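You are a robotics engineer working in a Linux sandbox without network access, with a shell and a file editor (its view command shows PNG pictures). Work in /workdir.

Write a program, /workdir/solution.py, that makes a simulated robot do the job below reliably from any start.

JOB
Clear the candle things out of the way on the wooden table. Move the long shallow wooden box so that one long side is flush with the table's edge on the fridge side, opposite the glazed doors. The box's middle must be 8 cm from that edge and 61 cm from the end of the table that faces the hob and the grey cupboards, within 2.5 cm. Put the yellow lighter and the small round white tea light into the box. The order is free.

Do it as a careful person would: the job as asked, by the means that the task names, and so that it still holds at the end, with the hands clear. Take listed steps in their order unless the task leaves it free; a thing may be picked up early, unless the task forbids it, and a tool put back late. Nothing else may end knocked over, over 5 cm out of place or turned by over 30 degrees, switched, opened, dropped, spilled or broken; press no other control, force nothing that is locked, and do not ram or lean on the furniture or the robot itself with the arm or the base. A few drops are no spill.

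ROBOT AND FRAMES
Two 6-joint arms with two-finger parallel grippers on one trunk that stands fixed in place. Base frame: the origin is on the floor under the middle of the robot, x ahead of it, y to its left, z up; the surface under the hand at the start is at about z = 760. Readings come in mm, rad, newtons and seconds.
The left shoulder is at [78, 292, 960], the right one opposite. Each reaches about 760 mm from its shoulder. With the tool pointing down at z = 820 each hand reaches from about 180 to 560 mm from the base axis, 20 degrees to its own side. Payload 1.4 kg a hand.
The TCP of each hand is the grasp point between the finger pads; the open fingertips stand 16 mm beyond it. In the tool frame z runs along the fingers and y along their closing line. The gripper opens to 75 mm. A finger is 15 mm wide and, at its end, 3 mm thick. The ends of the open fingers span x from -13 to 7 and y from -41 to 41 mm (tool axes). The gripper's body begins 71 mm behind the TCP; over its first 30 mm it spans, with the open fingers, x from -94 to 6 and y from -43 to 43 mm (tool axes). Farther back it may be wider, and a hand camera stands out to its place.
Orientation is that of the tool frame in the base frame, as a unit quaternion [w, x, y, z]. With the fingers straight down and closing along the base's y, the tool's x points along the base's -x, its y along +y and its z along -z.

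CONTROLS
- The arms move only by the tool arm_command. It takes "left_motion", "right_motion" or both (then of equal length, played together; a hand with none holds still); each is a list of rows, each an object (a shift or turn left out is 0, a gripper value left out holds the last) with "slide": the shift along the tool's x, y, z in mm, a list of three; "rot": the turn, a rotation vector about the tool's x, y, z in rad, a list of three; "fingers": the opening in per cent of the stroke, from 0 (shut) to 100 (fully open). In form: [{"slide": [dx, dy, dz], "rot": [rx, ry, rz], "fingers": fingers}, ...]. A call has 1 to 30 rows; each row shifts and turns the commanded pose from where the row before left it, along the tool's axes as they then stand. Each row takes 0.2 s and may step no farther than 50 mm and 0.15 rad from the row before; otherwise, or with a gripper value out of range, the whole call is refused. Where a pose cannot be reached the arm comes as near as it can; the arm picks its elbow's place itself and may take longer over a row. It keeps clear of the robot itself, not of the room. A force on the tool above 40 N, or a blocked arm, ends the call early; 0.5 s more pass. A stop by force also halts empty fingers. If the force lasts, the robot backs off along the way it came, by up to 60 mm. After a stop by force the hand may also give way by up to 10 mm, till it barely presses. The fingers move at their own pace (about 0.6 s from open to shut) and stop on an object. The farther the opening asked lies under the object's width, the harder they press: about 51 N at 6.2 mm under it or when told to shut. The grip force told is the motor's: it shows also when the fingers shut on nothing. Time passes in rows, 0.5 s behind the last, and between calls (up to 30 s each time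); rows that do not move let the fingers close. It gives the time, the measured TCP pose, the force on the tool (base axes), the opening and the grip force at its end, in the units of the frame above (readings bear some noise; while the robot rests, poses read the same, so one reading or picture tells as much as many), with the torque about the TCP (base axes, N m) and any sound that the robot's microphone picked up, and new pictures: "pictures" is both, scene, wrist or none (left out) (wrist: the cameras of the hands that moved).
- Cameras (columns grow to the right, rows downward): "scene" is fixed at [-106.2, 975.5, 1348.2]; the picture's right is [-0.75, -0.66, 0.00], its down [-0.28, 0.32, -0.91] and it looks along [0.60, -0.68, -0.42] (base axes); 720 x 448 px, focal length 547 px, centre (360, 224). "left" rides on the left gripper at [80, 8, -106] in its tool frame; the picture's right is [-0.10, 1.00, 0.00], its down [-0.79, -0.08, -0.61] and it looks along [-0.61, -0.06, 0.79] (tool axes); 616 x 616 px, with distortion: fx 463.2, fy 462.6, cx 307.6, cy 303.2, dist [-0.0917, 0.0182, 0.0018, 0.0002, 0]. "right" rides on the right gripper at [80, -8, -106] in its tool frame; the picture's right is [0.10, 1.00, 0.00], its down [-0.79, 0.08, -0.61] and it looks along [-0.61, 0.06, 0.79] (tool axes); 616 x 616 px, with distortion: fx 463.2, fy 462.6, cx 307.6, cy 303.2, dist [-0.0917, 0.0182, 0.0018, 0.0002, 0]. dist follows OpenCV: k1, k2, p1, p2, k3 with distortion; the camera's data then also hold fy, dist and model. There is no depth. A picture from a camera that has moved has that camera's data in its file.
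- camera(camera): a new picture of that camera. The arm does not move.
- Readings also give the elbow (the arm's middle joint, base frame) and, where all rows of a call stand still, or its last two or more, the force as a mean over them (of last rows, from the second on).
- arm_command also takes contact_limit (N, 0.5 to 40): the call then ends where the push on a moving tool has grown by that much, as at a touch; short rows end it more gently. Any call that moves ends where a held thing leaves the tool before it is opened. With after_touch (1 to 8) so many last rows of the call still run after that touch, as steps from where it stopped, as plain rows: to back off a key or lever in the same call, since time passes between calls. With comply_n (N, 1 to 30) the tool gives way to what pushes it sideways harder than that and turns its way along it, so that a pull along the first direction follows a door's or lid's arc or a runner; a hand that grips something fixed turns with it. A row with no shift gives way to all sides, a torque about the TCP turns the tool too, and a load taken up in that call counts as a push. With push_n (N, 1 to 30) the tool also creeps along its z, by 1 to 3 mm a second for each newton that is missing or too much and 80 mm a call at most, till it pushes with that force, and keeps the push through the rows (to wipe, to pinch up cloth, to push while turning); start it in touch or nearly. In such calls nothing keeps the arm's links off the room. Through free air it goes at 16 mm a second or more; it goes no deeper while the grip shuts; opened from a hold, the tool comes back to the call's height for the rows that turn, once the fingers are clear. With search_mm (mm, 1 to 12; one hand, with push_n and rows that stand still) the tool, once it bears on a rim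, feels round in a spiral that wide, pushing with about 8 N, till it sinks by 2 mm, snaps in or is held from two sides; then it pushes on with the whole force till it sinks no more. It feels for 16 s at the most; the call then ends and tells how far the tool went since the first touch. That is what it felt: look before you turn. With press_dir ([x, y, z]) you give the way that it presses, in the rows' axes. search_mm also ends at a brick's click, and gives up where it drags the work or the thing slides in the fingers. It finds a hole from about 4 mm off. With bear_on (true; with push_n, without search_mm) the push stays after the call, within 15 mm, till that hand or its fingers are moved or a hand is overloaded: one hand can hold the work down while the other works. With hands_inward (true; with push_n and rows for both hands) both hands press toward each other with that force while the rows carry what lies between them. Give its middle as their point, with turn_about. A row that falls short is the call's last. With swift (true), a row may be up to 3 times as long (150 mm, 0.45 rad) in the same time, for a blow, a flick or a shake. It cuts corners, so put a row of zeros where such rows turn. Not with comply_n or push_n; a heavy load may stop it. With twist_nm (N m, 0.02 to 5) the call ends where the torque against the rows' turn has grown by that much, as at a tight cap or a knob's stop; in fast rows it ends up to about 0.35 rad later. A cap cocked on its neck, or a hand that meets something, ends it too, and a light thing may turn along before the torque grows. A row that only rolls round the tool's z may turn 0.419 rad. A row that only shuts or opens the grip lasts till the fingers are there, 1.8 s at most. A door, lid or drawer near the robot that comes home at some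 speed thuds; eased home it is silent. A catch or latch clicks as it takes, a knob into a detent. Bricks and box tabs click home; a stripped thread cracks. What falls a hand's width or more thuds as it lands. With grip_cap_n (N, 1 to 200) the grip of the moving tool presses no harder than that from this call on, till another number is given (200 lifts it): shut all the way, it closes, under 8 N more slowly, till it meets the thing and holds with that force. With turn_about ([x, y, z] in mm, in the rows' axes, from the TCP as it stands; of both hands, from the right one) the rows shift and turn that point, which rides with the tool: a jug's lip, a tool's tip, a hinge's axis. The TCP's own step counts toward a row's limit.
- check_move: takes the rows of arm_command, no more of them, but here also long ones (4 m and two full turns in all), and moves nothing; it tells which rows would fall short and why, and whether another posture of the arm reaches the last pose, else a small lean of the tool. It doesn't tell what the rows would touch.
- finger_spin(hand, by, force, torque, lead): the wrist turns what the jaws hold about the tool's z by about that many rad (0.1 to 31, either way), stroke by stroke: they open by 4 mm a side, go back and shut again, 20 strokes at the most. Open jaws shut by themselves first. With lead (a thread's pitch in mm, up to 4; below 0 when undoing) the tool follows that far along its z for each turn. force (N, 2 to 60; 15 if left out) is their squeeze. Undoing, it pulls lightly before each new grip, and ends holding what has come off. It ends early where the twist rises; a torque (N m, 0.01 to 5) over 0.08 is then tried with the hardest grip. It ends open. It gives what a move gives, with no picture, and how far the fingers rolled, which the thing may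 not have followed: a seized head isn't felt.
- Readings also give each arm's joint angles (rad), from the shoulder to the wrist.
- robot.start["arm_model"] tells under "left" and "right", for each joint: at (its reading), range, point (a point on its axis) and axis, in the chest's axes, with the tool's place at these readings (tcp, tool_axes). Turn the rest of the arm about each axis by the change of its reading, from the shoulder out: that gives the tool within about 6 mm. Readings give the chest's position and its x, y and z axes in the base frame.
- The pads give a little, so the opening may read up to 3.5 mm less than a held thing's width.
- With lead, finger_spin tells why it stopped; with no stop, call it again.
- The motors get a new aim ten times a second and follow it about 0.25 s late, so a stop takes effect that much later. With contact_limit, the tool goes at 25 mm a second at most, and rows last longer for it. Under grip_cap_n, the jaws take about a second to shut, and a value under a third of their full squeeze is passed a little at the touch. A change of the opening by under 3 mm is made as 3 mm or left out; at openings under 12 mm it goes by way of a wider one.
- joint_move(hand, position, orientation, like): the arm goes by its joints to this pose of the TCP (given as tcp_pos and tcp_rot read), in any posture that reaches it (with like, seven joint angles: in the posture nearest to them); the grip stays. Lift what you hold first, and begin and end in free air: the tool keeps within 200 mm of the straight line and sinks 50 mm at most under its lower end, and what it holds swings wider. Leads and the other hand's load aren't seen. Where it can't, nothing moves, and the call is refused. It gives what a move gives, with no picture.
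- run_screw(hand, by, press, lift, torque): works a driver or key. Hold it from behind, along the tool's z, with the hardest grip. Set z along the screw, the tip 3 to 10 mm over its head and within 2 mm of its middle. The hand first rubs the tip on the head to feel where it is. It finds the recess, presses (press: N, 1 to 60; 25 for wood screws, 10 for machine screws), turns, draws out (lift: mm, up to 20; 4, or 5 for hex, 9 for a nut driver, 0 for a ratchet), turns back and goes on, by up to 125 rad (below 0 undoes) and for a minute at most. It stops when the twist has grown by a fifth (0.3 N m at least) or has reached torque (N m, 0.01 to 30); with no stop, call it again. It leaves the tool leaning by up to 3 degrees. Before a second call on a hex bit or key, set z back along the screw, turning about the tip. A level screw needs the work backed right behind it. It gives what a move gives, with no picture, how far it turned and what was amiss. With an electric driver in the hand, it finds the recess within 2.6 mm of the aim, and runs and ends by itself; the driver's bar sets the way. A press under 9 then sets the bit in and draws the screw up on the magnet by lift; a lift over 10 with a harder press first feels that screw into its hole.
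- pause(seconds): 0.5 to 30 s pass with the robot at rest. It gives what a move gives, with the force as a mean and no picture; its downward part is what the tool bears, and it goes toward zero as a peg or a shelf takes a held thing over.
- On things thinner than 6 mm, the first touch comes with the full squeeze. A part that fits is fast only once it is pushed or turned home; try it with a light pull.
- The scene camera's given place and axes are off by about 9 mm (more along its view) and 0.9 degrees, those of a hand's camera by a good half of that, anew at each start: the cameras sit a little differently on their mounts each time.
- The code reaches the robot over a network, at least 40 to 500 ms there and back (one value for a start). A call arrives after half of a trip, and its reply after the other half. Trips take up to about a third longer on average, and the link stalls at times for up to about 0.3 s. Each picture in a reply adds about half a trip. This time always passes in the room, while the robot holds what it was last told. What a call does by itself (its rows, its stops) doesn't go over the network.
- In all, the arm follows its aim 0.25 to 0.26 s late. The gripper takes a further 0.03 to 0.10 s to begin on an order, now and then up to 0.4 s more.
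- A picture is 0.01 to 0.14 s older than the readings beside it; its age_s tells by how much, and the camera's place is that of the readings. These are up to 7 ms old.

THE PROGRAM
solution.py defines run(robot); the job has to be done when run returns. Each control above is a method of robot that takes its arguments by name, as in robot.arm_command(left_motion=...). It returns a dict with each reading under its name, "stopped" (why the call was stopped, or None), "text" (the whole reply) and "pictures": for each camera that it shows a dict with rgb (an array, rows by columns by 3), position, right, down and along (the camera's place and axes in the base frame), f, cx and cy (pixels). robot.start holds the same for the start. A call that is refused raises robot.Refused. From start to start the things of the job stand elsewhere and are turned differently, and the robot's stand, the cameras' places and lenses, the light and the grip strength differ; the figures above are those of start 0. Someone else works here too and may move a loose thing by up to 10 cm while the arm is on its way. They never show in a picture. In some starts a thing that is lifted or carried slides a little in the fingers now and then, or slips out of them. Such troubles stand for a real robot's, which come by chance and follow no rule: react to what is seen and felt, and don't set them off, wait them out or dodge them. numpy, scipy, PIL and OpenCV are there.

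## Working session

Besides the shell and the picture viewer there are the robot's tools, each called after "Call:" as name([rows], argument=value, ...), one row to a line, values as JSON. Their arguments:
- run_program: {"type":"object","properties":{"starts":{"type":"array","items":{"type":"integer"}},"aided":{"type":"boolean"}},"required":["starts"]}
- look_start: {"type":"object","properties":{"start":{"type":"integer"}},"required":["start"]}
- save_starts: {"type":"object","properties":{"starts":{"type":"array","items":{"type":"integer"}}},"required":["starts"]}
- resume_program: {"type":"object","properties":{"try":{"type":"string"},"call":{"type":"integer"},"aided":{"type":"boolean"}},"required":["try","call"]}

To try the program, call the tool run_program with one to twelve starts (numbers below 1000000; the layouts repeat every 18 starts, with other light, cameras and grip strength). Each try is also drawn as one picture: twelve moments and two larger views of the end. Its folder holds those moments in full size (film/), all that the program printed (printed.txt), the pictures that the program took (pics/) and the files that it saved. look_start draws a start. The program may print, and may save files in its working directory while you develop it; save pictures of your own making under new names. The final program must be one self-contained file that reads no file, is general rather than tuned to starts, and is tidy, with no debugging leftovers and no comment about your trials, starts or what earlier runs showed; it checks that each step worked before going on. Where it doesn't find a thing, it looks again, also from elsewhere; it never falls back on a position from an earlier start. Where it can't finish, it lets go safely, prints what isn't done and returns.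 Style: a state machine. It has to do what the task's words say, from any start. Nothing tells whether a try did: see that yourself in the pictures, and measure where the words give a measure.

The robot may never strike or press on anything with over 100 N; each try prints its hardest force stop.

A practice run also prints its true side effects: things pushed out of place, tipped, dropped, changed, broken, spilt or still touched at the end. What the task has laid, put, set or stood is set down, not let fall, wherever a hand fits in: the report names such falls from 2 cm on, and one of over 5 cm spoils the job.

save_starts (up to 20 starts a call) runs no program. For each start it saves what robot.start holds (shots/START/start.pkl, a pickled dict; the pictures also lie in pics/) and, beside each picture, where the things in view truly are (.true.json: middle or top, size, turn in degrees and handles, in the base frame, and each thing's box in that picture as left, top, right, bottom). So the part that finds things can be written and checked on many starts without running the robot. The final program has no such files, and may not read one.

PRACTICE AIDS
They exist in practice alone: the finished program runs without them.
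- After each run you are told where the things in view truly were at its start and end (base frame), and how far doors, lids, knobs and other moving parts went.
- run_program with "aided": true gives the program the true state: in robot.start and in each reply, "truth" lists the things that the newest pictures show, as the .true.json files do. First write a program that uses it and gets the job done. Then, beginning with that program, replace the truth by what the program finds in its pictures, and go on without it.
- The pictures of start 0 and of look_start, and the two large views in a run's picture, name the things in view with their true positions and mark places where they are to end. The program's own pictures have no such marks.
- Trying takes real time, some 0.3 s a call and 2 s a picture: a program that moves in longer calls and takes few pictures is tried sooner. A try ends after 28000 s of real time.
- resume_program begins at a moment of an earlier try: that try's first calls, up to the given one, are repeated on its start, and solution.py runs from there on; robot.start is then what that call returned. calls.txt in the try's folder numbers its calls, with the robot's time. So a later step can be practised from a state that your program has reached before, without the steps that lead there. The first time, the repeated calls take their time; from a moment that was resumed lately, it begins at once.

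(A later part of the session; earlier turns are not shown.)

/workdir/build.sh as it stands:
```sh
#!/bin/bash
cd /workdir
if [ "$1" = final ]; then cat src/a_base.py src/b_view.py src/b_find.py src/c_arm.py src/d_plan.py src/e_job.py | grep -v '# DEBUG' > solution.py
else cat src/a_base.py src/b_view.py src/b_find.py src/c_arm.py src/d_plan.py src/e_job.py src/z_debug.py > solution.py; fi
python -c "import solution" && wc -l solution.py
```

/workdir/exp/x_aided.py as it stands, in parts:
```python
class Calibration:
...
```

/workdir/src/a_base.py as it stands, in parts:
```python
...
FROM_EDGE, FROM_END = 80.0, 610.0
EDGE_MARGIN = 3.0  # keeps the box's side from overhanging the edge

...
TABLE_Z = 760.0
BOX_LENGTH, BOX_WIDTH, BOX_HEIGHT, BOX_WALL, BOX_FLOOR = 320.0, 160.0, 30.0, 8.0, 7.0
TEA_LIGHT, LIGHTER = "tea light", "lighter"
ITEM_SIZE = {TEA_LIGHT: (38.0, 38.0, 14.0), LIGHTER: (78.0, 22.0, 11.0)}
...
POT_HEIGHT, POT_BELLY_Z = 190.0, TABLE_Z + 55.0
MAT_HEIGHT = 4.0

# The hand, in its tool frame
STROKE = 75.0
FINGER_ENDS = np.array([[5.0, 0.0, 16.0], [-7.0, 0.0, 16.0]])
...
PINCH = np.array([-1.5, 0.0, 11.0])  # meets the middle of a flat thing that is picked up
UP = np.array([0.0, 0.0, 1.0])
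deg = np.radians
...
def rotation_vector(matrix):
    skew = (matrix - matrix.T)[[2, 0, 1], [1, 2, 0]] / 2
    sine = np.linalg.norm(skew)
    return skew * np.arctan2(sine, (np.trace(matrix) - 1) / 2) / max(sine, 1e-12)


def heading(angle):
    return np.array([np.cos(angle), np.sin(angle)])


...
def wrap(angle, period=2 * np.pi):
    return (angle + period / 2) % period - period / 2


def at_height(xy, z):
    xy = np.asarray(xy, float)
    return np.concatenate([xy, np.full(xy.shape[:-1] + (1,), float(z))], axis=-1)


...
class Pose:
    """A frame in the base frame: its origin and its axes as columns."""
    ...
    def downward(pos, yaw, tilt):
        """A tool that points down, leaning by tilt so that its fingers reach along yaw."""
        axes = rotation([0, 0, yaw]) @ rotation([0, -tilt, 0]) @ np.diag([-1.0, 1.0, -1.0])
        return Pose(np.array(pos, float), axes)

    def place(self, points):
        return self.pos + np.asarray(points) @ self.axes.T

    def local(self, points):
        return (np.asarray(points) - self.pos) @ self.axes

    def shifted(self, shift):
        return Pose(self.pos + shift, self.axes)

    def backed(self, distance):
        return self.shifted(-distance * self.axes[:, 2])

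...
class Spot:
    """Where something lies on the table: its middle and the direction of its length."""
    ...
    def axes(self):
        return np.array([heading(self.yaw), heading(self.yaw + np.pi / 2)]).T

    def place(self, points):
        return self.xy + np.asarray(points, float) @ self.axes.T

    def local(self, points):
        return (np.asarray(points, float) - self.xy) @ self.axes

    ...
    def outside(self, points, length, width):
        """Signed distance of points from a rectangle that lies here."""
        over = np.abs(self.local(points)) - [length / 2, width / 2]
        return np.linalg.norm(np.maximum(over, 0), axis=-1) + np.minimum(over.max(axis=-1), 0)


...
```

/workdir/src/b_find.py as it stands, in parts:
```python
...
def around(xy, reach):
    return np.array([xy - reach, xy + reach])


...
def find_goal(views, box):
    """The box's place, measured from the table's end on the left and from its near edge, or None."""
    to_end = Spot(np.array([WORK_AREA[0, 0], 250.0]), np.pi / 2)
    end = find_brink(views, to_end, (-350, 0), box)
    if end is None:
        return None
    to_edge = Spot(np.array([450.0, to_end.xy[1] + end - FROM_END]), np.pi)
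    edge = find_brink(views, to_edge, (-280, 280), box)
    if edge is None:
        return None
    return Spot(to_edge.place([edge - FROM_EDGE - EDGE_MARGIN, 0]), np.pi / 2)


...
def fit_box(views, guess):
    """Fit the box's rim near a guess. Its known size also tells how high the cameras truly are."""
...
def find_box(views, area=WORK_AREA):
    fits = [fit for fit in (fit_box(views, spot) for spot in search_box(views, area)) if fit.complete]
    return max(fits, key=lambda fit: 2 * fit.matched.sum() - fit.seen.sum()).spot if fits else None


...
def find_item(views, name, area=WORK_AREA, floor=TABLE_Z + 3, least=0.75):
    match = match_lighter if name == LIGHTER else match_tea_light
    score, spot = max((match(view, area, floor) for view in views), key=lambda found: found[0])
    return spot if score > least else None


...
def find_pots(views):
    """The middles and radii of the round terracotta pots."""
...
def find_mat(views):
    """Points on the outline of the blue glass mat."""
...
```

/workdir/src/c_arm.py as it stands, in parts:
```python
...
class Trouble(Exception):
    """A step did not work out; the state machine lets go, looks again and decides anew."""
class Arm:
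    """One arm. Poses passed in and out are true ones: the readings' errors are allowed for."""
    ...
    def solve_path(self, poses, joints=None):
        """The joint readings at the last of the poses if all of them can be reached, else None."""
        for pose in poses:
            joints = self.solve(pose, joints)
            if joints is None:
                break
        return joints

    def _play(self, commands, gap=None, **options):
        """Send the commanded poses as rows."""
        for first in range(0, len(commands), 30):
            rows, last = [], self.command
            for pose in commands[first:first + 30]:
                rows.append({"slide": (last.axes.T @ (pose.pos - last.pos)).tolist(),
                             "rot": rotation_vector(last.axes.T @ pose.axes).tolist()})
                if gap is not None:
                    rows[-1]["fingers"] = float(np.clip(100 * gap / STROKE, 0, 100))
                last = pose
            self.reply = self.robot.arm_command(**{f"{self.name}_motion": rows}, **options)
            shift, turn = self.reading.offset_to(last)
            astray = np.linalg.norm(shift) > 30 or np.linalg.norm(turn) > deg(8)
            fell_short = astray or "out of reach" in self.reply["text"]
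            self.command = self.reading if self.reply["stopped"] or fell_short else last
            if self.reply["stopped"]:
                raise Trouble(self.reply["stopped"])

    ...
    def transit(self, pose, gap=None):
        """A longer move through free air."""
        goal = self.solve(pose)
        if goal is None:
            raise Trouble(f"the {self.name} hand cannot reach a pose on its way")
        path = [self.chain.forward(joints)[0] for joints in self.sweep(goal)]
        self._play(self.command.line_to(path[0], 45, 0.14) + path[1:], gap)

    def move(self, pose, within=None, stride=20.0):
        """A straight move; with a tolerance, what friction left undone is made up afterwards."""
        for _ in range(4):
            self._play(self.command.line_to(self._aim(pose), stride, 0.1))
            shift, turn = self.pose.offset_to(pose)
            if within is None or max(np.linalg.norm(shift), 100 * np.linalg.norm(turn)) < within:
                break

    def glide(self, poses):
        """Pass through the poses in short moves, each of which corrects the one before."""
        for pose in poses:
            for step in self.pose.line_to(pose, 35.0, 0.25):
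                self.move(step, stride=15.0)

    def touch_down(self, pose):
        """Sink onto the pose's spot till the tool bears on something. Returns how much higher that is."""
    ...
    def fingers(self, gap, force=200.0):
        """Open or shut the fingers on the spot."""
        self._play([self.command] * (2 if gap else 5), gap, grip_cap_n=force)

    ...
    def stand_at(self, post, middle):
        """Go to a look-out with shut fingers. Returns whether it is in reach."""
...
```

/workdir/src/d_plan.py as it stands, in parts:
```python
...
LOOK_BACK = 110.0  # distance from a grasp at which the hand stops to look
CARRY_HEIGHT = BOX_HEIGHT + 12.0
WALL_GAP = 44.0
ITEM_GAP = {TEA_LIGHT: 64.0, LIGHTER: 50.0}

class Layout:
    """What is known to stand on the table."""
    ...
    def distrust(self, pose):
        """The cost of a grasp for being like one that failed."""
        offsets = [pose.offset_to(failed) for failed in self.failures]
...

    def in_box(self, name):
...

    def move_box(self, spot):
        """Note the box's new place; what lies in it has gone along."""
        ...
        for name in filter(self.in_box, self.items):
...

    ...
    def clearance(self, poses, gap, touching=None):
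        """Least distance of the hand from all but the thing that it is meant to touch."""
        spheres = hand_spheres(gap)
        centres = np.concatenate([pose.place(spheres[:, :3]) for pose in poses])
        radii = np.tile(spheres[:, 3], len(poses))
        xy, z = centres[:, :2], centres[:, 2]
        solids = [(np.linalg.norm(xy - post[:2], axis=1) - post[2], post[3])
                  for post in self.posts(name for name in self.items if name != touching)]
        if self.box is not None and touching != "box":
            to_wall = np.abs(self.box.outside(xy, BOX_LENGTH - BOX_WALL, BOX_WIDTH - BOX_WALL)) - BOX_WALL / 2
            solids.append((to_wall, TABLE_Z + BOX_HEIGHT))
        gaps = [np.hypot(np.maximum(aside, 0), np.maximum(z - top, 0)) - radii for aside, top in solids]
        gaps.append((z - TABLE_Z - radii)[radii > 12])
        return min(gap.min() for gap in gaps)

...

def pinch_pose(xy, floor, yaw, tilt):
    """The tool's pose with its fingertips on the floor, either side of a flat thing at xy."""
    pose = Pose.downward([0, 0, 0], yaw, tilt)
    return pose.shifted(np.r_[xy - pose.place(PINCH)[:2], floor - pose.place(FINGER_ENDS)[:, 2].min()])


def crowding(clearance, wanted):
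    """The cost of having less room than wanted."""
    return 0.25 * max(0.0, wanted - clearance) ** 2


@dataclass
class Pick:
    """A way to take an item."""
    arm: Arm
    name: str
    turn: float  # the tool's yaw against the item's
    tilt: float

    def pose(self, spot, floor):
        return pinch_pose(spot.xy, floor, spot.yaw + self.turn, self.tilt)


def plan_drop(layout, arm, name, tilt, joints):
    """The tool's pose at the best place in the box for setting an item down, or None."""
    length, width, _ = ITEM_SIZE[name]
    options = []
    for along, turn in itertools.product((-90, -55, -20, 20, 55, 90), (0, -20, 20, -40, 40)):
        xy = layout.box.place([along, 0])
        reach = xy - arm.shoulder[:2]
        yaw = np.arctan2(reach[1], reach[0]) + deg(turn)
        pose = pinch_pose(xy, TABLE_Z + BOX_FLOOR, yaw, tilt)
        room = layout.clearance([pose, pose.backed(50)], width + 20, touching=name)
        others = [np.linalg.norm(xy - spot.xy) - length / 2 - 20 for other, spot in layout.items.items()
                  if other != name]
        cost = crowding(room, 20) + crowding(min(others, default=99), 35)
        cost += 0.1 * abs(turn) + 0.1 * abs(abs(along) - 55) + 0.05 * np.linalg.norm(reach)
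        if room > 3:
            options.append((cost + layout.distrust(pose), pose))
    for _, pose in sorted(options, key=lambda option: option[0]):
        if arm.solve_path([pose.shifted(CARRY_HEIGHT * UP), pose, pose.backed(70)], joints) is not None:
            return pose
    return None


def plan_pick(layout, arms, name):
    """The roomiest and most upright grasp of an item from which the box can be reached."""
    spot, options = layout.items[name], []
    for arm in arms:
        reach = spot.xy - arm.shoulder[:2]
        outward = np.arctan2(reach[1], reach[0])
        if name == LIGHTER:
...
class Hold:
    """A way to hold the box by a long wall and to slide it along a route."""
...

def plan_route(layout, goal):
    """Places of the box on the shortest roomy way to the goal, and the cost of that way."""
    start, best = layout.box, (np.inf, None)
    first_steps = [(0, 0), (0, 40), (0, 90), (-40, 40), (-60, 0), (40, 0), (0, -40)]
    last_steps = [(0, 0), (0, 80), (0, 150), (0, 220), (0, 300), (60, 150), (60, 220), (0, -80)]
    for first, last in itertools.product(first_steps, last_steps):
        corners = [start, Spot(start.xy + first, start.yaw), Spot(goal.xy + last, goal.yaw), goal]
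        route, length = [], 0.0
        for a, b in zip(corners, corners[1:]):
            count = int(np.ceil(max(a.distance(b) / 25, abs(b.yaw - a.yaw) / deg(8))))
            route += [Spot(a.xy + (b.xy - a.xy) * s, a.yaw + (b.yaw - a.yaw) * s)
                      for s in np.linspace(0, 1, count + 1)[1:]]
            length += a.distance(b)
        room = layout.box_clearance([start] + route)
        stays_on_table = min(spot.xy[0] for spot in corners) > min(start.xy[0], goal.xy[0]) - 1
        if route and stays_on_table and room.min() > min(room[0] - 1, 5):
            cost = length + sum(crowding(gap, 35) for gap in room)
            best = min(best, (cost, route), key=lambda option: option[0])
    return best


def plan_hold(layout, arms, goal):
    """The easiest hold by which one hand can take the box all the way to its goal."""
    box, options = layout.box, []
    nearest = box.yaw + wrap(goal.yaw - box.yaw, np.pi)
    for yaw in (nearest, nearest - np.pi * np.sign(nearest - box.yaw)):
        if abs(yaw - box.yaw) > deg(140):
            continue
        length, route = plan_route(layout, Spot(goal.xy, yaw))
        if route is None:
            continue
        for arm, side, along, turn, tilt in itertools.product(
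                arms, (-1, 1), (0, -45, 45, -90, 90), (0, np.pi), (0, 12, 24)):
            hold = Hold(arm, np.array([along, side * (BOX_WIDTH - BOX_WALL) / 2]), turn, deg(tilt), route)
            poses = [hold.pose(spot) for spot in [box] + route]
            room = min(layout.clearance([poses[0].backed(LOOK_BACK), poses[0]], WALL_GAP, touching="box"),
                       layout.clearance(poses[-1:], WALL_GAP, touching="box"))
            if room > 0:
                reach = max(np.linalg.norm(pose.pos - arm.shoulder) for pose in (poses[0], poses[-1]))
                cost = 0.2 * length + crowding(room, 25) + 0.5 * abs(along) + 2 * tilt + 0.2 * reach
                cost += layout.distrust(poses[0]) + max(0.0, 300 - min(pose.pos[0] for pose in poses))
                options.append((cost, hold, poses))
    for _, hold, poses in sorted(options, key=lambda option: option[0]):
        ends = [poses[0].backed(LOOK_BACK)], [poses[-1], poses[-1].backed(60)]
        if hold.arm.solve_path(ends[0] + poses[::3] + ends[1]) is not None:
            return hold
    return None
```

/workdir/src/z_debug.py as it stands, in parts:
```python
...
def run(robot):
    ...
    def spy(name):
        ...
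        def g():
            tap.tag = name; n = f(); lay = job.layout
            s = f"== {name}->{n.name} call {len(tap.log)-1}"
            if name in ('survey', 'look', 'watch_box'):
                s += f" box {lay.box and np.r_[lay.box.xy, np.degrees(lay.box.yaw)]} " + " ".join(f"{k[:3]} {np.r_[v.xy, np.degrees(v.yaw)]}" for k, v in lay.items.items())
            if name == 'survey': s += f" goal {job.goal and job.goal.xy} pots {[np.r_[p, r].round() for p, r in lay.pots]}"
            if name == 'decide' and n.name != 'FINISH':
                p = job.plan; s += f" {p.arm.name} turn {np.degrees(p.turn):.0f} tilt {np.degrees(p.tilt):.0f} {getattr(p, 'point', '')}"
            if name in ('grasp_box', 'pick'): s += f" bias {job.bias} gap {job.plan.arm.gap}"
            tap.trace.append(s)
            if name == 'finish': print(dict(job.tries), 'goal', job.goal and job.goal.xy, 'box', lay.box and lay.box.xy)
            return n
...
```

```bash
cd /workdir && cp -r src src_v1 && python - <<'E'
import re
def sub(f,a,b,n=1):
    s=open(f).read(); assert s.count(a)>=1,(f,a); 
    if n==1: assert s.count(a)==1,(f,a,s.count(a))
    open(f,'w').write(s.replace(a,b))
A,B,C,P,J=['src/'+x+'.py' for x in('a_base','b_find','c_arm','d_plan','e_job')]
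sub(A,'EDGE_MARGIN = 3.0  # keeps the box\'s side from overhanging the edge','EDGE_ROUNDING = 5.0  # the wood is seen to end this far beyond the flat of the table')
sub(A,'TEA_LIGHT, LIGHTER = "tea light", "lighter"','BOX, TEA_LIGHT, LIGHTER = "box", "tea light", "lighter"')
sub(A,'MAT_HEIGHT = 4.0\n','MAT_HEIGHT = 4.0\nSTAND_FRONT, STAND_TOP = 165.0, 860.0  # the robot\'s own stand\n')
sub(B,'to_end.xy[1] + end - FROM_END]','to_end.xy[1] + end - EDGE_ROUNDING - FROM_END]')
sub(B,'[edge - FROM_EDGE - EDGE_MARGIN, 0]','[edge - EDGE_ROUNDING - FROM_EDGE, 0]')
# arm
sub(C,'''    def _play(self, commands, gap=None, **options):
        """Send the commanded poses as rows."""
        for first in range(0, len(commands), 30):
            rows, last = [], self.command
            for pose in commands[first:first + 30]:
                rows.append({"slide": (last.axes.T @ (pose.pos - last.pos)).tolist(),
                             "rot": rotation_vector(last.axes.T @ pose.axes).tolist()})
                if gap is not None:
''','''    def _play(self, commands, gap=None, **options):
        """Send the commanded poses as rows. The fingers go to their gap in the last of them."""
        for first in range(0, len(commands), 30):
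            rows, last = [], self.command
            for number, pose in enumerate(commands[first:first + 30], first):
                rows.append({"slide": (last.axes.T @ (pose.pos - last.pos)).tolist(),
                             "rot": rotation_vector(last.axes.T @ pose.axes).tolist()})
                if gap is not None and number >= len(commands) - 5:
''')
s=open(P).read()
i=s.index('@dataclass\nclass Pick:'); j=s.index('def plan_route')
s=s[:i]+'''@dataclass
class Grasp:
    """A way to take hold of a thing; for the box, also the route along which it is then slid."""
    arm: Arm
    name: str
    point: tuple  # in the thing's frame
    turn: float  # the tool's yaw against the thing's
    tilt: float
    route: list = None

    def pose(self, spot, floor=TABLE_Z + BOX_FLOOR):
        """The tool's pose with its fingertips on the floor, either side of the thing at this spot."""
        pose = Pose.downward([0, 0, 0], spot.yaw + self.turn, self.tilt)
        return pose.shifted(np.r_[spot.place(self.point) - pose.place(PINCH)[:2],
                                  floor - pose.place(FINGER_ENDS)[:, 2].min()])


def plan_drop(layout, grasp, joints):
    """The tool's pose at the best place in the box for setting an item down, or None."""
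    arm, box, options = grasp.arm, layout.box, []
    length, width, _ = ITEM_SIZE[grasp.name]
    others = [spot.xy for name, spot in layout.items.items() if name != grasp.name]
    for along, across, turn in itertools.product((-90, -55, -20, 20, 55, 90), (-20, 0, 20), (0, -20, 20, -40, 40)):
        xy = box.place([along, across])
        reach = xy - arm.shoulder[:2]
        spot = Spot(xy, np.arctan2(reach[1], reach[0]) + deg(turn) - grasp.turn)
        pose = grasp.pose(spot)
        ends = spot.place([[-length / 2, 0], [length / 2, 0]])
        room = min(layout.clearance([pose, pose.shifted(RISE * UP)], width + 20, touching=grasp.name),
                   -box.outside(ends, BOX_LENGTH, BOX_WIDTH).max() - BOX_WALL - 8)
        apart = min((np.linalg.norm(xy - other) - length / 2 - 20 for other in others), default=np.inf)
        cost = crowding(room, 20) + crowding(apart, 35) + layout.distrust(pose)
        cost += 0.1 * (abs(turn) + abs(across) + abs(abs(along) - 55)) + 0.05 * np.linalg.norm(reach)
        if room > 3:
            options.append((cost, pose))
    for _, pose in sorted(options, key=lambda option: option[0]):
        if arm.solve_path([pose.shifted(CARRY_HEIGHT * UP), pose, pose.shifted(RISE * UP)], joints) is not None:
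            return pose
    return None


def item_grasps(arm, name, spot):
    """Grasps of an item that point away from the arm's shoulder, each with a cost for its awkwardness."""
    reach = spot.xy - arm.shoulder[:2]
    outward = np.arctan2(reach[1], reach[0])
    if name == LIGHTER:
        ways = [(spot.yaw + flip + deg(skew), -inset * np.cos(flip), 3.0 * abs(skew) + 0.7 * abs(inset - 6))
                for flip, skew, inset in itertools.product((0, np.pi), (0, -12, 12), (6, 13, 20))]
    else:
        ways = [(outward + deg(turn), 0.0, 0.0) for turn in range(-100, 101, 10)]
    for (yaw, along, cost), tilt in itertools.product(ways, range(0, 43, 3)):
        aside = abs(wrap(yaw - outward))
        if aside < deg(115):
            yield (cost + 0.8 * tilt + 5 * aside + 0.1 * np.linalg.norm(reach),
                   Grasp(arm, name, (along, 0.0), wrap(yaw - spot.yaw), deg(tilt)))


def plan_pick(layout, arms, name):
    """The roomiest and most upright grasp of an item from which the box can be reached, or None."""
    spot, options = layout.items[name], []
    for cost, grasp in itertools.chain(*(item_grasps(arm, name, spot) for arm in arms)):
        pose = grasp.pose(spot, layout.floor(spot.xy))
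        way = [pose, pose.backed(40), pose.backed(LOOK_BACK), pose.shifted(CARRY_HEIGHT * UP)]
        room = layout.clearance(way, ITEM_GAP[name], touching=name)
        if room > -3:
            options.append((cost + crowding(room, 20) + layout.distrust(pose), grasp, way))
    for _, grasp, way in sorted(options, key=lambda option: option[0]):
        spare = way[0].shifted(at_height(12 * heading(spot.yaw + grasp.turn), -8))
        joints = grasp.arm.solve_path([spare] + way)
        if joints is not None and plan_drop(layout, grasp, joints) is not None:
            return grasp
    return None


'''+s[j:]
i=s.index('def pinch_pose'); j=s.index('def crowding')
s=s[:i]+s[j:]
s=s.replace('CARRY_HEIGHT = BOX_HEIGHT + 12.0\n','CARRY_HEIGHT = BOX_HEIGHT + 12.0\nRISE = 70.0  # of a hand that has let go\n')
s=s.replace('''        if self.box is not None and touching != "box":''','''        solids.append((xy[:, 0] - STAND_FRONT, STAND_TOP))
        if touching != BOX:''')
s=s.replace('''hold = Hold(arm, np.array([along, side * (BOX_WIDTH - BOX_WALL) / 2]), turn, deg(tilt), route)''','''hold = Grasp(arm, BOX, (along, side * (BOX_WIDTH - BOX_WALL) / 2), turn, deg(tilt), route)''')
s=s.replace('touching="box"','touching=BOX').replace('[poses[-1], poses[-1].backed(60)]','[poses[-1], poses[-1].shifted(RISE * UP)]')
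s=s.replace('"""The easiest hold by which one hand can take the box all the way to its goal."""','"""The easiest hold on a long wall by which one hand can slide the box to its goal, or None."""')
open(P,'w').write(s)
E
cat > src/e_job.py <<'E'


# ---------------------------------------------------------------------------- the job

# Look-outs: x, distance to the arm's own side, z, and in degrees the yaw to the other side and the tilt.
SURVEY_POSTS = {"right": [(240, 90, 1025, 5, 7), (330, 200, 1085, 15, 33), (270, 240, 1050, 45, 16)],
                "left": [(230, 500, 1025, -12, 8), (260, 280, 1050, 0, 17), (330, 220, 1085, 30, 33),
                         (240, 190, 1020, 12, 5), (240, 50, 1025, 0, 7)]}
MORE_SURVEY_POSTS = {"right": [(330, 60, 1085, 10, 28), (240, 200, 1025, 0, 7)],
                     "left": [(230, 400, 1025, 0, 6), (250, 580, 1000, -5, 8), (330, 300, 1070, 10, 25)]}
# These are counted from the box's goal.
REST = (270, 270, 1050, 45, 16)
WATCH_POSTS = [REST, (300, 280, 1080, 42, 30), (260, 270, 1050, 10, 18)]
CHECK_POSTS = [(240, 0, 1025, 0, 9), (330, 170, 1085, 30, 33), (260, 230, 1050, 0, 17), (340, 30, 1075, 0, 28)]

GRIP_FORCES = {BOX: 200.0, TEA_LIGHT: 20.0, LIGHTER: 20.0}
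HELD_GAPS = {BOX: (4.0, 11.0), TEA_LIGHT: (30.0, 41.0), LIGHTER: (8.0, 26.0)}
MAX_TRIES, MAX_TROUBLES = 8, 20


class State(Enum):
    SURVEY, LOOK, DECIDE = auto(), auto(), auto()
    GRASP_BOX, SLIDE_BOX = auto(), auto()
    PICK, CARRY, WATCH_BOX, SET_DOWN = auto(), auto(), auto(), auto()
    RECOVER, FINISH, END = auto(), auto(), auto()


class Job:
    """The state machine. Each state is the method of that name and returns the next state."""

    def __init__(self, robot):
        self.robot = robot
        self.arms = self.left, self.right = Arm(robot, "left"), Arm(robot, "right")
        self.layout = Layout()
        self.goal = None
        self.tries = Counter()
        self.box_placed = False
        self.grasp = None  # the one under way
        self.bias = np.zeros(3)  # where the working hand finds things, against where they were seen from above
        self.drop = None
        self.holding = False

    def run(self):
        state = State.SURVEY
        while state is not State.END:
            try:
                state = getattr(self, state.name.lower())()
            except (Trouble, self.robot.Refused) as trouble:
                print(f"{state.name}: {trouble}")
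                self.tries["troubles"] += 1
                state = State.RECOVER if self.tries["troubles"] <= MAX_TROUBLES + 2 else State.FINISH

    def pictures(self, arm, posts, middle=0.0):
        """One picture from each of the look-outs that the arm can reach."""
        for post in posts:
            if arm.stand_at(post, middle):
                yield arm.look()

    def rest(self, arm):
        arm.stand_at(REST, 0.0 if self.goal is None else self.goal.xy[1])

    def box_error(self):
        box = self.layout.box
        return box.distance(self.goal), abs(wrap(box.yaw - self.goal.yaw, np.pi))

    def survey(self):
        """Calibrate the hands, measure the table and find what stands on it."""
        layout, views = self.layout, {arm: [] for arm in self.arms}
        for arm in self.arms:
            arm.calibration = Calibration(arm.chain)
        for posts in (SURVEY_POSTS, MORE_SURVEY_POSTS):
            for arm in (self.right, self.left):
                views[arm] += self.pictures(arm, posts[arm.name])
                if posts is SURVEY_POSTS:
                    arm.calibration.fit(views[arm])
            everything = views[self.left] + views[self.right]
            layout.box = find_box(views[self.left])
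            layout.pots, layout.mat = find_pots(everything), find_mat(everything)
            self.note_items(everything)
            self.goal = layout.box and find_goal(views[self.left], layout.box)
            if self.goal is not None:
                return State.DECIDE if len(layout.items) == len(ITEM_SIZE) else State.LOOK
            self.rest(self.left)
        return State.FINISH

    def note_items(self, views):
        for name in ITEM_SIZE.keys() - self.layout.items.keys():
            spot = find_item(views, name)
            if spot is not None:
                self.layout.items[name] = spot

    def look(self):
        """Find the box and the items anew, from as many sides as it takes."""
        layout = self.layout
        layout.box, layout.items = None, {}
        for arm in self.arms:
            views = []
            for view in self.pictures(arm, CHECK_POSTS + WATCH_POSTS[::-1], self.goal.xy[1]):
                views.append(view)
                layout.box = layout.box or find_box(views)
                self.note_items([view])
                if layout.box is not None and len(layout.items) == len(ITEM_SIZE):
                    return State.DECIDE
        return State.FINISH if layout.box is None else State.DECIDE

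    def decide(self):
        """Choose the next step: the box first, unless an item is in its way."""
        distance, angle = self.box_error()
        leeway = 1.6 if self.box_placed or self.tries[BOX] > 2 else 1.0
        self.box_placed = distance < 9.0 * leeway and angle < deg(2.0) * leeway
        loose = [name for name in ITEM_SIZE if name in self.layout.items and not self.layout.in_box(name)]
        for name in ([] if self.box_placed else [BOX]) + loose:
            if self.tries[name] < MAX_TRIES:
                for arm in self.arms:
                    self.rest(arm)
                self.grasp = (plan_hold(self.layout, self.arms, self.goal) if name == BOX
                              else plan_pick(self.layout, self.arms, name))
                if self.grasp is not None:
                    self.tries[name] += 1
                    return State.GRASP_BOX if name == BOX else State.PICK
        return State.FINISH

    def grip(self):
        self.holding = True
        self.grasp.arm.fingers(0, GRIP_FORCES[self.grasp.name])
        self.check_grip()

    def check_grip(self):
        arm, name = self.grasp.arm, self.grasp.name
        least, most = HELD_GAPS[name]
        if not least < arm.gap < most:
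            self.layout.failures.append(arm.pose)
            raise Trouble(f"the fingers do not hold the {name}")

    def release(self):
        """Open the fingers where they are and take the hand away."""
        arm = self.grasp.arm
        if self.holding:
            arm.fingers(max(arm.gap + 20, 34.0))
            self.holding = False
        arm.glide([arm.pose.shifted(RISE * UP)])
        self.rest(arm)

    def grasp_box(self):
        """Close in on the box's wall, looking on the way, and take hold of it."""
        grasp, box = self.grasp, self.layout.box
        arm = grasp.arm
        arm.transit(grasp.pose(box).backed(LOOK_BACK), WALL_GAP)
        for back, leeway in ((60.0, 18.0), (30.0, 10.0)):
            fit = fit_box([arm.look()], box)
            if not fit.agrees or fit.spot.distance(box) > leeway:
                raise Trouble("the box is no longer where it was")
            box = fit.spot
            arm.move(grasp.pose(box).backed(back), within=3)
        arm.move(grasp.pose(box).shifted(14 * UP))
        height = arm.touch_down(grasp.pose(box))
        if height > 15:
            raise Trouble("a finger has come down on the box's rim")
        arm.move(grasp.pose(box).shifted((height + 4) * UP), within=2.5, stride=10)
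        self.grip()
        self.bias = np.r_[box.xy - self.layout.box.xy, height + 4]
        return State.SLIDE_BOX

    def slide_box(self):
        grasp = self.grasp
        poses = [grasp.pose(spot).shifted(self.bias) for spot in grasp.route[1:-1:2] + grasp.route[-1:]]
        grasp.arm.glide(poses)
        grasp.arm.move(poses[-1], within=2)
        self.release()
        return State.LOOK

    def sight_item(self, view, spot, floor, reach, least):
        """The item as the working hand's picture shows it near the spot."""
        found = find_item([view], self.grasp.name, around(spot.xy, reach), floor, least)
        if found is None:
            self.layout.failures.append(self.grasp.pose(spot, floor))
            raise Trouble(f"the {self.grasp.name} is no longer where it was")
        return Spot(found.xy, spot.yaw + wrap(found.yaw - spot.yaw, np.pi))

    def pick(self):
        """Close in on the item, looking on the way, feel for the table beside it and grip it."""
        grasp = self.grasp
        arm, spot = grasp.arm, self.layout.items[grasp.name]
        floor = expected_floor = self.layout.floor(spot.xy)
        arm.transit(grasp.pose(spot, floor).backed(LOOK_BACK), ITEM_GAP[grasp.name])
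        for back, reach, least in ((50.0, 25.0, 0.5), (22.0, 16.0, 0.35)):
            view = arm.look()
            spot = self.sight_item(view, spot, floor, reach, least)
            arm.move(grasp.pose(spot, floor).backed(back), within=2.5)
        for _ in range(3):
            floor += arm.touch_down(grasp.pose(spot, floor))
            spot = self.sight_item(view, spot, floor, 22.0, 0.3)  # the felt height makes the sighting exact
            along, across = Spot(arm.pose.pos[:2], spot.yaw + grasp.turn).local(grasp.pose(spot, floor).pos[:2])
            print("   down", round(floor - expected_floor, 1), round(along, 1), round(across, 1)); arm.look()  # DEBUG
            if abs(along) < (10.0 if grasp.name == LIGHTER else 5.0) and abs(across) < 7.0:
                self.bias = (floor - expected_floor) * UP
                self.grip()
                return State.CARRY
            arm.move(arm.pose.shifted(8 * UP), within=3)
            arm.move(grasp.pose(spot, floor).shifted(8 * UP), within=2.5)
        self.layout.failures.append(arm.pose)
        raise Trouble(f"the fingers do not get round the {grasp.name}")

    def carry(self):
        """Take the item over the box, low enough that a slip does no harm."""
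        grasp = self.grasp
        arm = grasp.arm
        height = (grasp.pose(self.goal, TABLE_Z + CARRY_HEIGHT).pos + self.bias)[2]
        arm.move(Pose(at_height(arm.pose.pos[:2], height), arm.pose.axes), within=3, stride=10)
        self.check_grip()
        self.drop = plan_drop(self.layout, grasp, arm.joints)
        if self.drop is None:
            raise Trouble(f"the {arm.name} hand cannot take the {grasp.name} to the box")
        arm.glide([Pose(at_height(self.drop.pos[:2], height), self.drop.axes)])
        return State.WATCH_BOX

    def watch_box(self):
        """Let the free hand see whether the box is still under the item."""
        box, views = self.layout.box, []
        free = self.right if self.grasp.arm is self.left else self.left
        for view in self.pictures(free, WATCH_POSTS, self.goal.xy[1]):
            views.append(view)
            fit = fit_box(views, box)
            if fit.agrees and fit.matched.sum() >= 4 and fit.spot.distance(box) < 20:
                return State.SET_DOWN
            found = find_box(views, around(box.xy, 130.0))
            if found is not None:
                self.layout.move_box(found)
                return State.CARRY
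        return State.SET_DOWN

    def set_down(self):
        """Lower the item till it bears on the box's floor, and let go."""
        arm, drop = self.grasp.arm, self.drop.shifted(self.bias)
        self.check_grip()
        arm.move(drop.shifted(18 * UP))
        if arm.touch_down(drop) > 15 and self.tries["set down"] < MAX_TRIES:
            self.tries["set down"] += 1
            self.layout.failures.append(self.drop)
            return State.CARRY
        self.release()
        return State.LOOK

    def recover(self):
        """Set down what is held, let go and bring both hands back."""
        if self.grasp is not None and self.grasp.arm.pose.pos[2] < TABLE_Z + POT_HEIGHT:
            arm = self.grasp.arm
            if self.holding and self.grasp.name != BOX and arm.gap > HELD_GAPS[BOX][0]:
                arm.touch_down(arm.pose)
            self.release()
        for arm in self.arms:
            self.rest(arm)
        if self.tries["troubles"] > MAX_TROUBLES:
            return State.FINISH
        return State.SURVEY if self.goal is None else State.LOOK

    def finish(self):
        """Tell what the last look has shown."""
        undone = [f"the {name} is not in the box" for name in ITEM_SIZE if not self.layout.in_box(name)]
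        if self.layout.box is None or self.goal is None:
            undone.insert(0, "the box or the table's edges cannot be found")
        elif not self.box_placed:
            undone.insert(0, f"the box is {self.box_error()[0]:.0f} mm from its place")
        print("Not done: " + "; ".join(undone) if undone else "Done: the box is in its place with both things in it")
        return State.END


def run(robot):
    Job(robot).run()
E
sed -i 's/p = job.plan;/p = job.grasp;/; s/job.plan.arm.gap/job.grasp.arm.gap/' src/z_debug.py && ./build.sh && sed -n '/def plan_hold/,$p' src/d_plan.py
```

```text
1271 solution.py
def plan_hold(layout, arms, goal):
    """The easiest hold on a long wall by which one hand can slide the box to its goal, or None."""
    box, options = layout.box, []
    nearest = box.yaw + wrap(goal.yaw - box.yaw, np.pi)
    for yaw in (nearest, nearest - np.pi * np.sign(nearest - box.yaw)):
        if abs(yaw - box.yaw) > deg(140):
            continue
        length, route = plan_route(layout, Spot(goal.xy, yaw))
        if route is None:
            continue
        for arm, side, along, turn, tilt in itertools.product(
                arms, (-1, 1), (0, -45, 45, -90, 90), (0, np.pi), (0, 12, 24)):
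            hold = Grasp(arm, BOX, (along, side * (BOX_WIDTH - BOX_WALL) / 2), turn, deg(tilt), route)
            poses = [hold.pose(spot) for spot in [box] + route]
            room = min(layout.clearance([poses[0].backed(LOOK_BACK), poses[0]], WALL_GAP, touching=BOX),
                       layout.clearance(poses[-1:], WALL_GAP, touching=BOX))
            if room > 0:
                reach = max(np.linalg.norm(pose.pos - arm.shoulder) for pose in (poses[0], poses[-1]))
                cost = 0.2 * length + crowding(room, 25) + 0.5 * abs(along) + 2 * tilt + 0.2 * reach
                cost += layout.distrust(poses[0]) + max(0.0, 300 - min(pose.pos[0] for pose in poses))
                options.append((cost, hold, poses))
    for _, hold, poses in sorted(options, key=lambda option: option[0]):
        ends = [poses[0].backed(LOOK_BACK)], [poses[-1], poses[-1].shifted(RISE * UP)]
        if hold.arm.solve_path(ends[0] + poses[::3] + ends[1]) is not None:
            return hold
    return None
```

Call:
run_program(starts=[18,19,20,21], aided=true)

```text
start 18: the program ran to its end; ended at 241 s after 207 calls; force stops 0; side effects: none; picture: runs/014_start18/film.png
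truly, at the start (base frame, mm): seed box middle [401.0, 207.0, 775.0], turned 0.0 degrees; drop-leaf table top [650.0, 330.0, 760.0], turned 0.0 degrees; lighter middle [564.0, -135.0, 769.0], turned 42.0 degrees; tea light middle [575.0, 22.0, 767.0], turned -84.0 degrees; glass table mat middle [600.0, -123.0, 762.0], turned 0.0 degrees; carved coconut bowl middle [662.0, -52.0, 823.0], turned 0.0 degrees
truly, at the end (base frame, mm): seed box middle [326.0, 55.0, 775.0], turned 90.0 degrees; drop-leaf table top [650.0, 330.0, 760.0], turned 0.0 degrees; lighter middle [324.0, -19.0, 772.0], turned 47.0 degrees; tea light middle [334.0, 107.0, 774.0], turned -81.0 degrees
truly, parts that move: table leaf turns from 0 (shut) to 90 (open) degrees: -0 at the start, -0 to -0 on the way, -0 at the end
GRASP_BOX: the fingers do not hold the box
Done: the box is in its place with both things in it
{'box': 3, 'troubles': 1, 'tea light': 1, 'lighter': 1} goal [335.7  49.8] box [335.2  49.5]

start 19: the program ran to its end; ended at 170 s after 145 calls; force stops 0; side effects: none; picture: runs/014_start19/film.png
truly, at the start (base frame, mm): seed box middle [438.0, 183.0, 775.0], turned 0.0 degrees; drop-leaf table top [650.0, 330.0, 760.0], turned 0.0 degrees; lighter middle [564.0, -135.0, 769.0], turned 42.0 degrees; tea light middle [566.0, 49.0, 767.0], turned 177.0 degrees; glass table mat middle [600.0, -123.0, 762.0], turned 0.0 degrees; carved coconut bowl middle [662.0, -52.0, 823.0], turned 0.0 degrees
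truly, at the end (base frame, mm): seed box middle [334.0, 56.0, 775.0], turned -90.0 degrees; drop-leaf table top [650.0, 330.0, 760.0], turned 0.0 degrees; lighter middle [327.0, -17.0, 772.0], turned 47.0 degrees; tea light middle [336.0, 113.0, 774.0], turned 170.0 degrees; glass table mat middle [600.0, -123.0, 762.0], turned 0.0 degrees
truly, parts that move: table leaf turns from 0 (shut) to 90 (open) degrees: -0 at the start, -0 to -0 on the way, -0 at the end
Done: the box is in its place with both things in it
{'box': 1, 'tea light': 1, 'lighter': 1} goal [331.   53.5] box [336.7  52.7]

start 20: the program ran to its end; ended at 213 s after 169 calls; force stops 0; side effects: none; picture: runs/014_start20/film.png
truly, at the start (base frame, mm): seed box middle [377.0, 168.0, 775.0], turned 0.0 degrees; drop-leaf table top [650.0, 330.0, 760.0], turned 0.0 degrees; lighter middle [564.0, -135.0, 769.0], turned 42.0 degrees; tea light middle [585.0, 59.0, 767.0], turned -115.0 degrees; glass table mat middle [600.0, -123.0, 762.0], turned 0.0 degrees; carved coconut bowl middle [662.0, -52.0, 823.0], turned 0.0 degrees; jade plant middle [690.0, -175.0, 854.0], turned 0.0 degrees
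truly, at the end (base frame, mm): seed box middle [337.0, 56.0, 775.0], turned -90.0 degrees; drop-leaf table top [650.0, 330.0, 760.0], turned 0.0 degrees; lighter middle [333.0, -1.0, 772.0], turned 48.0 degrees; tea light middle [337.0, 119.0, 774.0], turned -125.0 degrees; glass table mat middle [600.0, -123.0, 762.0], turned 0.0 degrees
truly, parts that move: table leaf turns from 0 (shut) to 90 (open) degrees: -0 at the start, -0 to -0 on the way, -0 at the end
Done: the box is in its place with both things in it
{'box': 2, 'tea light': 1, 'lighter': 1} goal [333.6  58.2] box [339.5  59.9]

start 21: the program ran to its end; ended at 347 s after 211 calls; force stops 0; side effects: none; picture: runs/014_start21/film.png
truly, at the start (base frame, mm): seed box middle [433.0, 127.0, 775.0], turned 0.0 degrees; drop-leaf table top [650.0, 280.0, 760.0], turned 0.0 degrees; lighter middle [564.0, -185.0, 769.0], turned 42.0 degrees; tea light middle [502.0, -17.0, 767.0], turned -174.0 degrees; glass table mat middle [600.0, -173.0, 762.0], turned 0.0 degrees; carved coconut bowl middle [662.0, -102.0, 823.0], turned 0.0 degrees; jade plant middle [690.0, -225.0, 854.0], turned 0.0 degrees
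truly, at the end (base frame, mm): seed box middle [433.0, 126.0, 775.0], turned 0.0 degrees; drop-leaf table top [650.0, 280.0, 760.0], turned 0.0 degrees; lighter middle [499.0, 93.0, 772.0], turned 83.0 degrees; tea light middle [389.0, 91.0, 774.0], turned 174.0 degrees
GRASP_BOX: the box is no longer where it was
GRASP_BOX: the box is no longer where it was
GRASP_BOX: the box is no longer where it was
GRASP_BOX: the box is no longer where it was
GRASP_BOX: the box is no longer where it was
GRASP_BOX: the box is no longer where it was
GRASP_BOX: the box is no longer where it was
GRASP_BOX: the box is no longer where it was
Not done: the box is 164 mm from its place
{'box': 8, 'troubles': 8, 'tea light': 1, 'lighter': 1} goal [339.1  -4.6] box [447.5 118.7]
```

```bash
cd /workdir && for s in 18 21; do grep -E '^(==|!!)' runs/014_start$s/trace.txt | cut -c1-200 | head -40; echo; done
```

```text
== survey->DECIDE call 16 box [409.4 203.1  -0.3] lig [ 574.2 -133.2 -136.9] tea [582.   21.5   0. ] goal [335.7  49.8] pots [array([ 681., -172.,   48.]), array([664., -52.,  39.])]
== decide->GRASP_BOX call 17 left turn 0 tilt 0 (0, 76.0)
!! GRASP_BOX: the fingers do not hold the box
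== recover->LOOK call 39
== look->DECIDE call 43 box [395.8 143.6  -0.6] lig [ 570.8 -130.  -138.3] tea [577.5  23.    0. ]
== decide->GRASP_BOX call 44 left turn 0 tilt 0 (45, -76.0)
== grasp_box->SLIDE_BOX call 61 bias [-9.5  2.3  3.4] gap 6.9
== slide_box->LOOK call 81
== look->DECIDE call 85 box [333.4  59.2  90.2] lig [ 571.9 -128.7 -137.8] tea [577.5  23.    0. ]
== decide->GRASP_BOX call 86 left turn 180 tilt 0 (0, -76.0)
== grasp_box->SLIDE_BOX call 102 bias [-10.1  -7.    3.5] gap 6.9
== slide_box->LOOK call 111
== look->DECIDE call 115 box [335.3  49.   89.8] lig [ 571.8 -128.7 -138.1] tea [577.5  23.    0. ]
== decide->PICK call 116 left turn -38 tilt 24 (0.0, 0.0)
!!    down 3.5 -5.9 -1.6
!!    down 2.5 -1.5 1.2
== pick->CARRY call 139 bias [0.  0.  2.5] gap 36.1
== carry->WATCH_BOX call 150
== watch_box->SET_DOWN call 151 box [335.3  49.   89.8] lig [ 571.8 -128.7 -138.1] tea [577.5  23.    0. ]
== set_down->LOOK call 163
== look->DECIDE call 165 box [335.5  48.8  89.8] lig [ 571.3 -130.6 -137.9] tea [340.5 104.    0. ]
== decide->PICK call 166 right turn -180 tilt 39 (np.float64(6.0), 0.0)
!!    down 1.7 -4.0 0.4
== pick->CARRY call 182 bias [0.  0.  1.7] gap 21.2
== carry->WATCH_BOX call 193
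== watch_box->SET_DOWN call 194 box [335.5  48.8  89.8] lig [ 571.3 -130.6 -137.9] tea [340.5 104.    0. ]
== set_down->LOOK call 205
== look->DECIDE call 207 box [335.2  49.5  89.8] lig [334.9 -14.2  47.5] tea [339. 104.   0.]
== decide->FINISH call 207
!! Done: the box is in its place with both things in it
== finish->END call 207
!! {'box': 3, 'troubles': 1, 'tea light': 1, 'lighter': 1} goal [335.7  49.8] box [335.2  49.5]

== survey->DECIDE call 16 box [444.1 120.3  -0.1] lig [ 578.8 -177.3 -135.9] tea [508.5 -19.    0. ] goal [339.1  -4.6] pots [array([ 677., -221.,   45.]), array([ 665., -102.,   42.])]
== decide->GRASP_BOX call 18 right turn 0 tilt 12 (0, -76.0)
!! GRASP_BOX: the box is no longer where it was
== recover->LOOK call 28
== look->DECIDE call 32 box [447.8 119.4   0.1] lig [ 573.8 -179.5 -138.8] tea [508.5 -16.    0. ]
== decide->GRASP_BOX call 33 right turn 0 tilt 12 (0, -76.0)
!! GRASP_BOX: the box is no longer where it was
== recover->LOOK call 43
== look->DECIDE call 47 box [447.6 119.7   0.1] lig [ 573.3 -180.2 -140. ] tea [510. -16.   0.]
== decide->GRASP_BOX call 48 right turn 0 tilt 12 (0, -76.0)
!! GRASP_BOX: the box is no longer where it was
== recover->LOOK call 58
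== look->DECIDE call 62 box [447.1 119.4   0. ] lig [ 573.4 -180.  -138.5] tea [508.5 -16.    0. ]
== decide->GRASP_BOX call 63 right turn 0 tilt 12 (0, -76.0)
!! GRASP_BOX: the box is no longer where it was
== recover->LOOK call 70
== look->DECIDE call 74 box [447.3 119.3   0. ] lig [ 579.1 -178.9 -135.3] tea [508.5 -16.    0. ]
== decide->GRASP_BOX call 75 right turn 0 tilt 12 (0, -76.0)
!! GRASP_BOX: the box is no longer where it was
== recover->LOOK call 82
== look->DECIDE call 86 box [447.6 120.    0. ] lig [ 572.2 -181.  -140.1] tea [508.5 -16.    0. ]
== decide->GRASP_BOX call 87 right turn 0 tilt 12 (0, -76.0)
!! GRASP_BOX: the box is no longer where it was
== recover->LOOK call 95
== look->DECIDE call 99 box [447.6 119.8   0.1] lig [ 574.  -179.6 -138.7] tea [508.5 -16.    0. ]
== decide->GRASP_BOX call 100 right turn 0 tilt 12 (0, -76.0)
!! GRASP_BOX: the box is no longer where it was
== recover->LOOK call 110
== look->DECIDE call 114 box [447.8 119.8   0. ] lig [ 575.4 -178.2 -139.8] tea [508.5 -16.    0. ]
== decide->GRASP_BOX call 115 right turn 0 tilt 12 (0, -76.0)
!! GRASP_BOX: the box is no longer where it was
== recover->LOOK call 122
== look->DECIDE call 126 box [447.7 120.1   0.1] lig [ 573.6 -179.4 -139.1] tea [508.5 -16.    0. ]
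== decide->PICK call 127 right turn 62 tilt 12 (0.0, 0.0)
!!    down 2.4 -3.2 0.6
== pick->CARRY call 147 bias [0.  0.  2.4] gap 36.8
== carry->WATCH_BOX call 156
== watch_box->SET_DOWN call 157 box [447.7 120.1   0.1] lig [ 573.6 -179.4 -139.1] tea [508.5 -16.    0. ]
== set_down->LOOK call 168
== look->DECIDE call 172 box [447.4 119.8   0. ] tea [397.5  84.5   0. ] lig [ 579.4 -178.8 -135.5]
```

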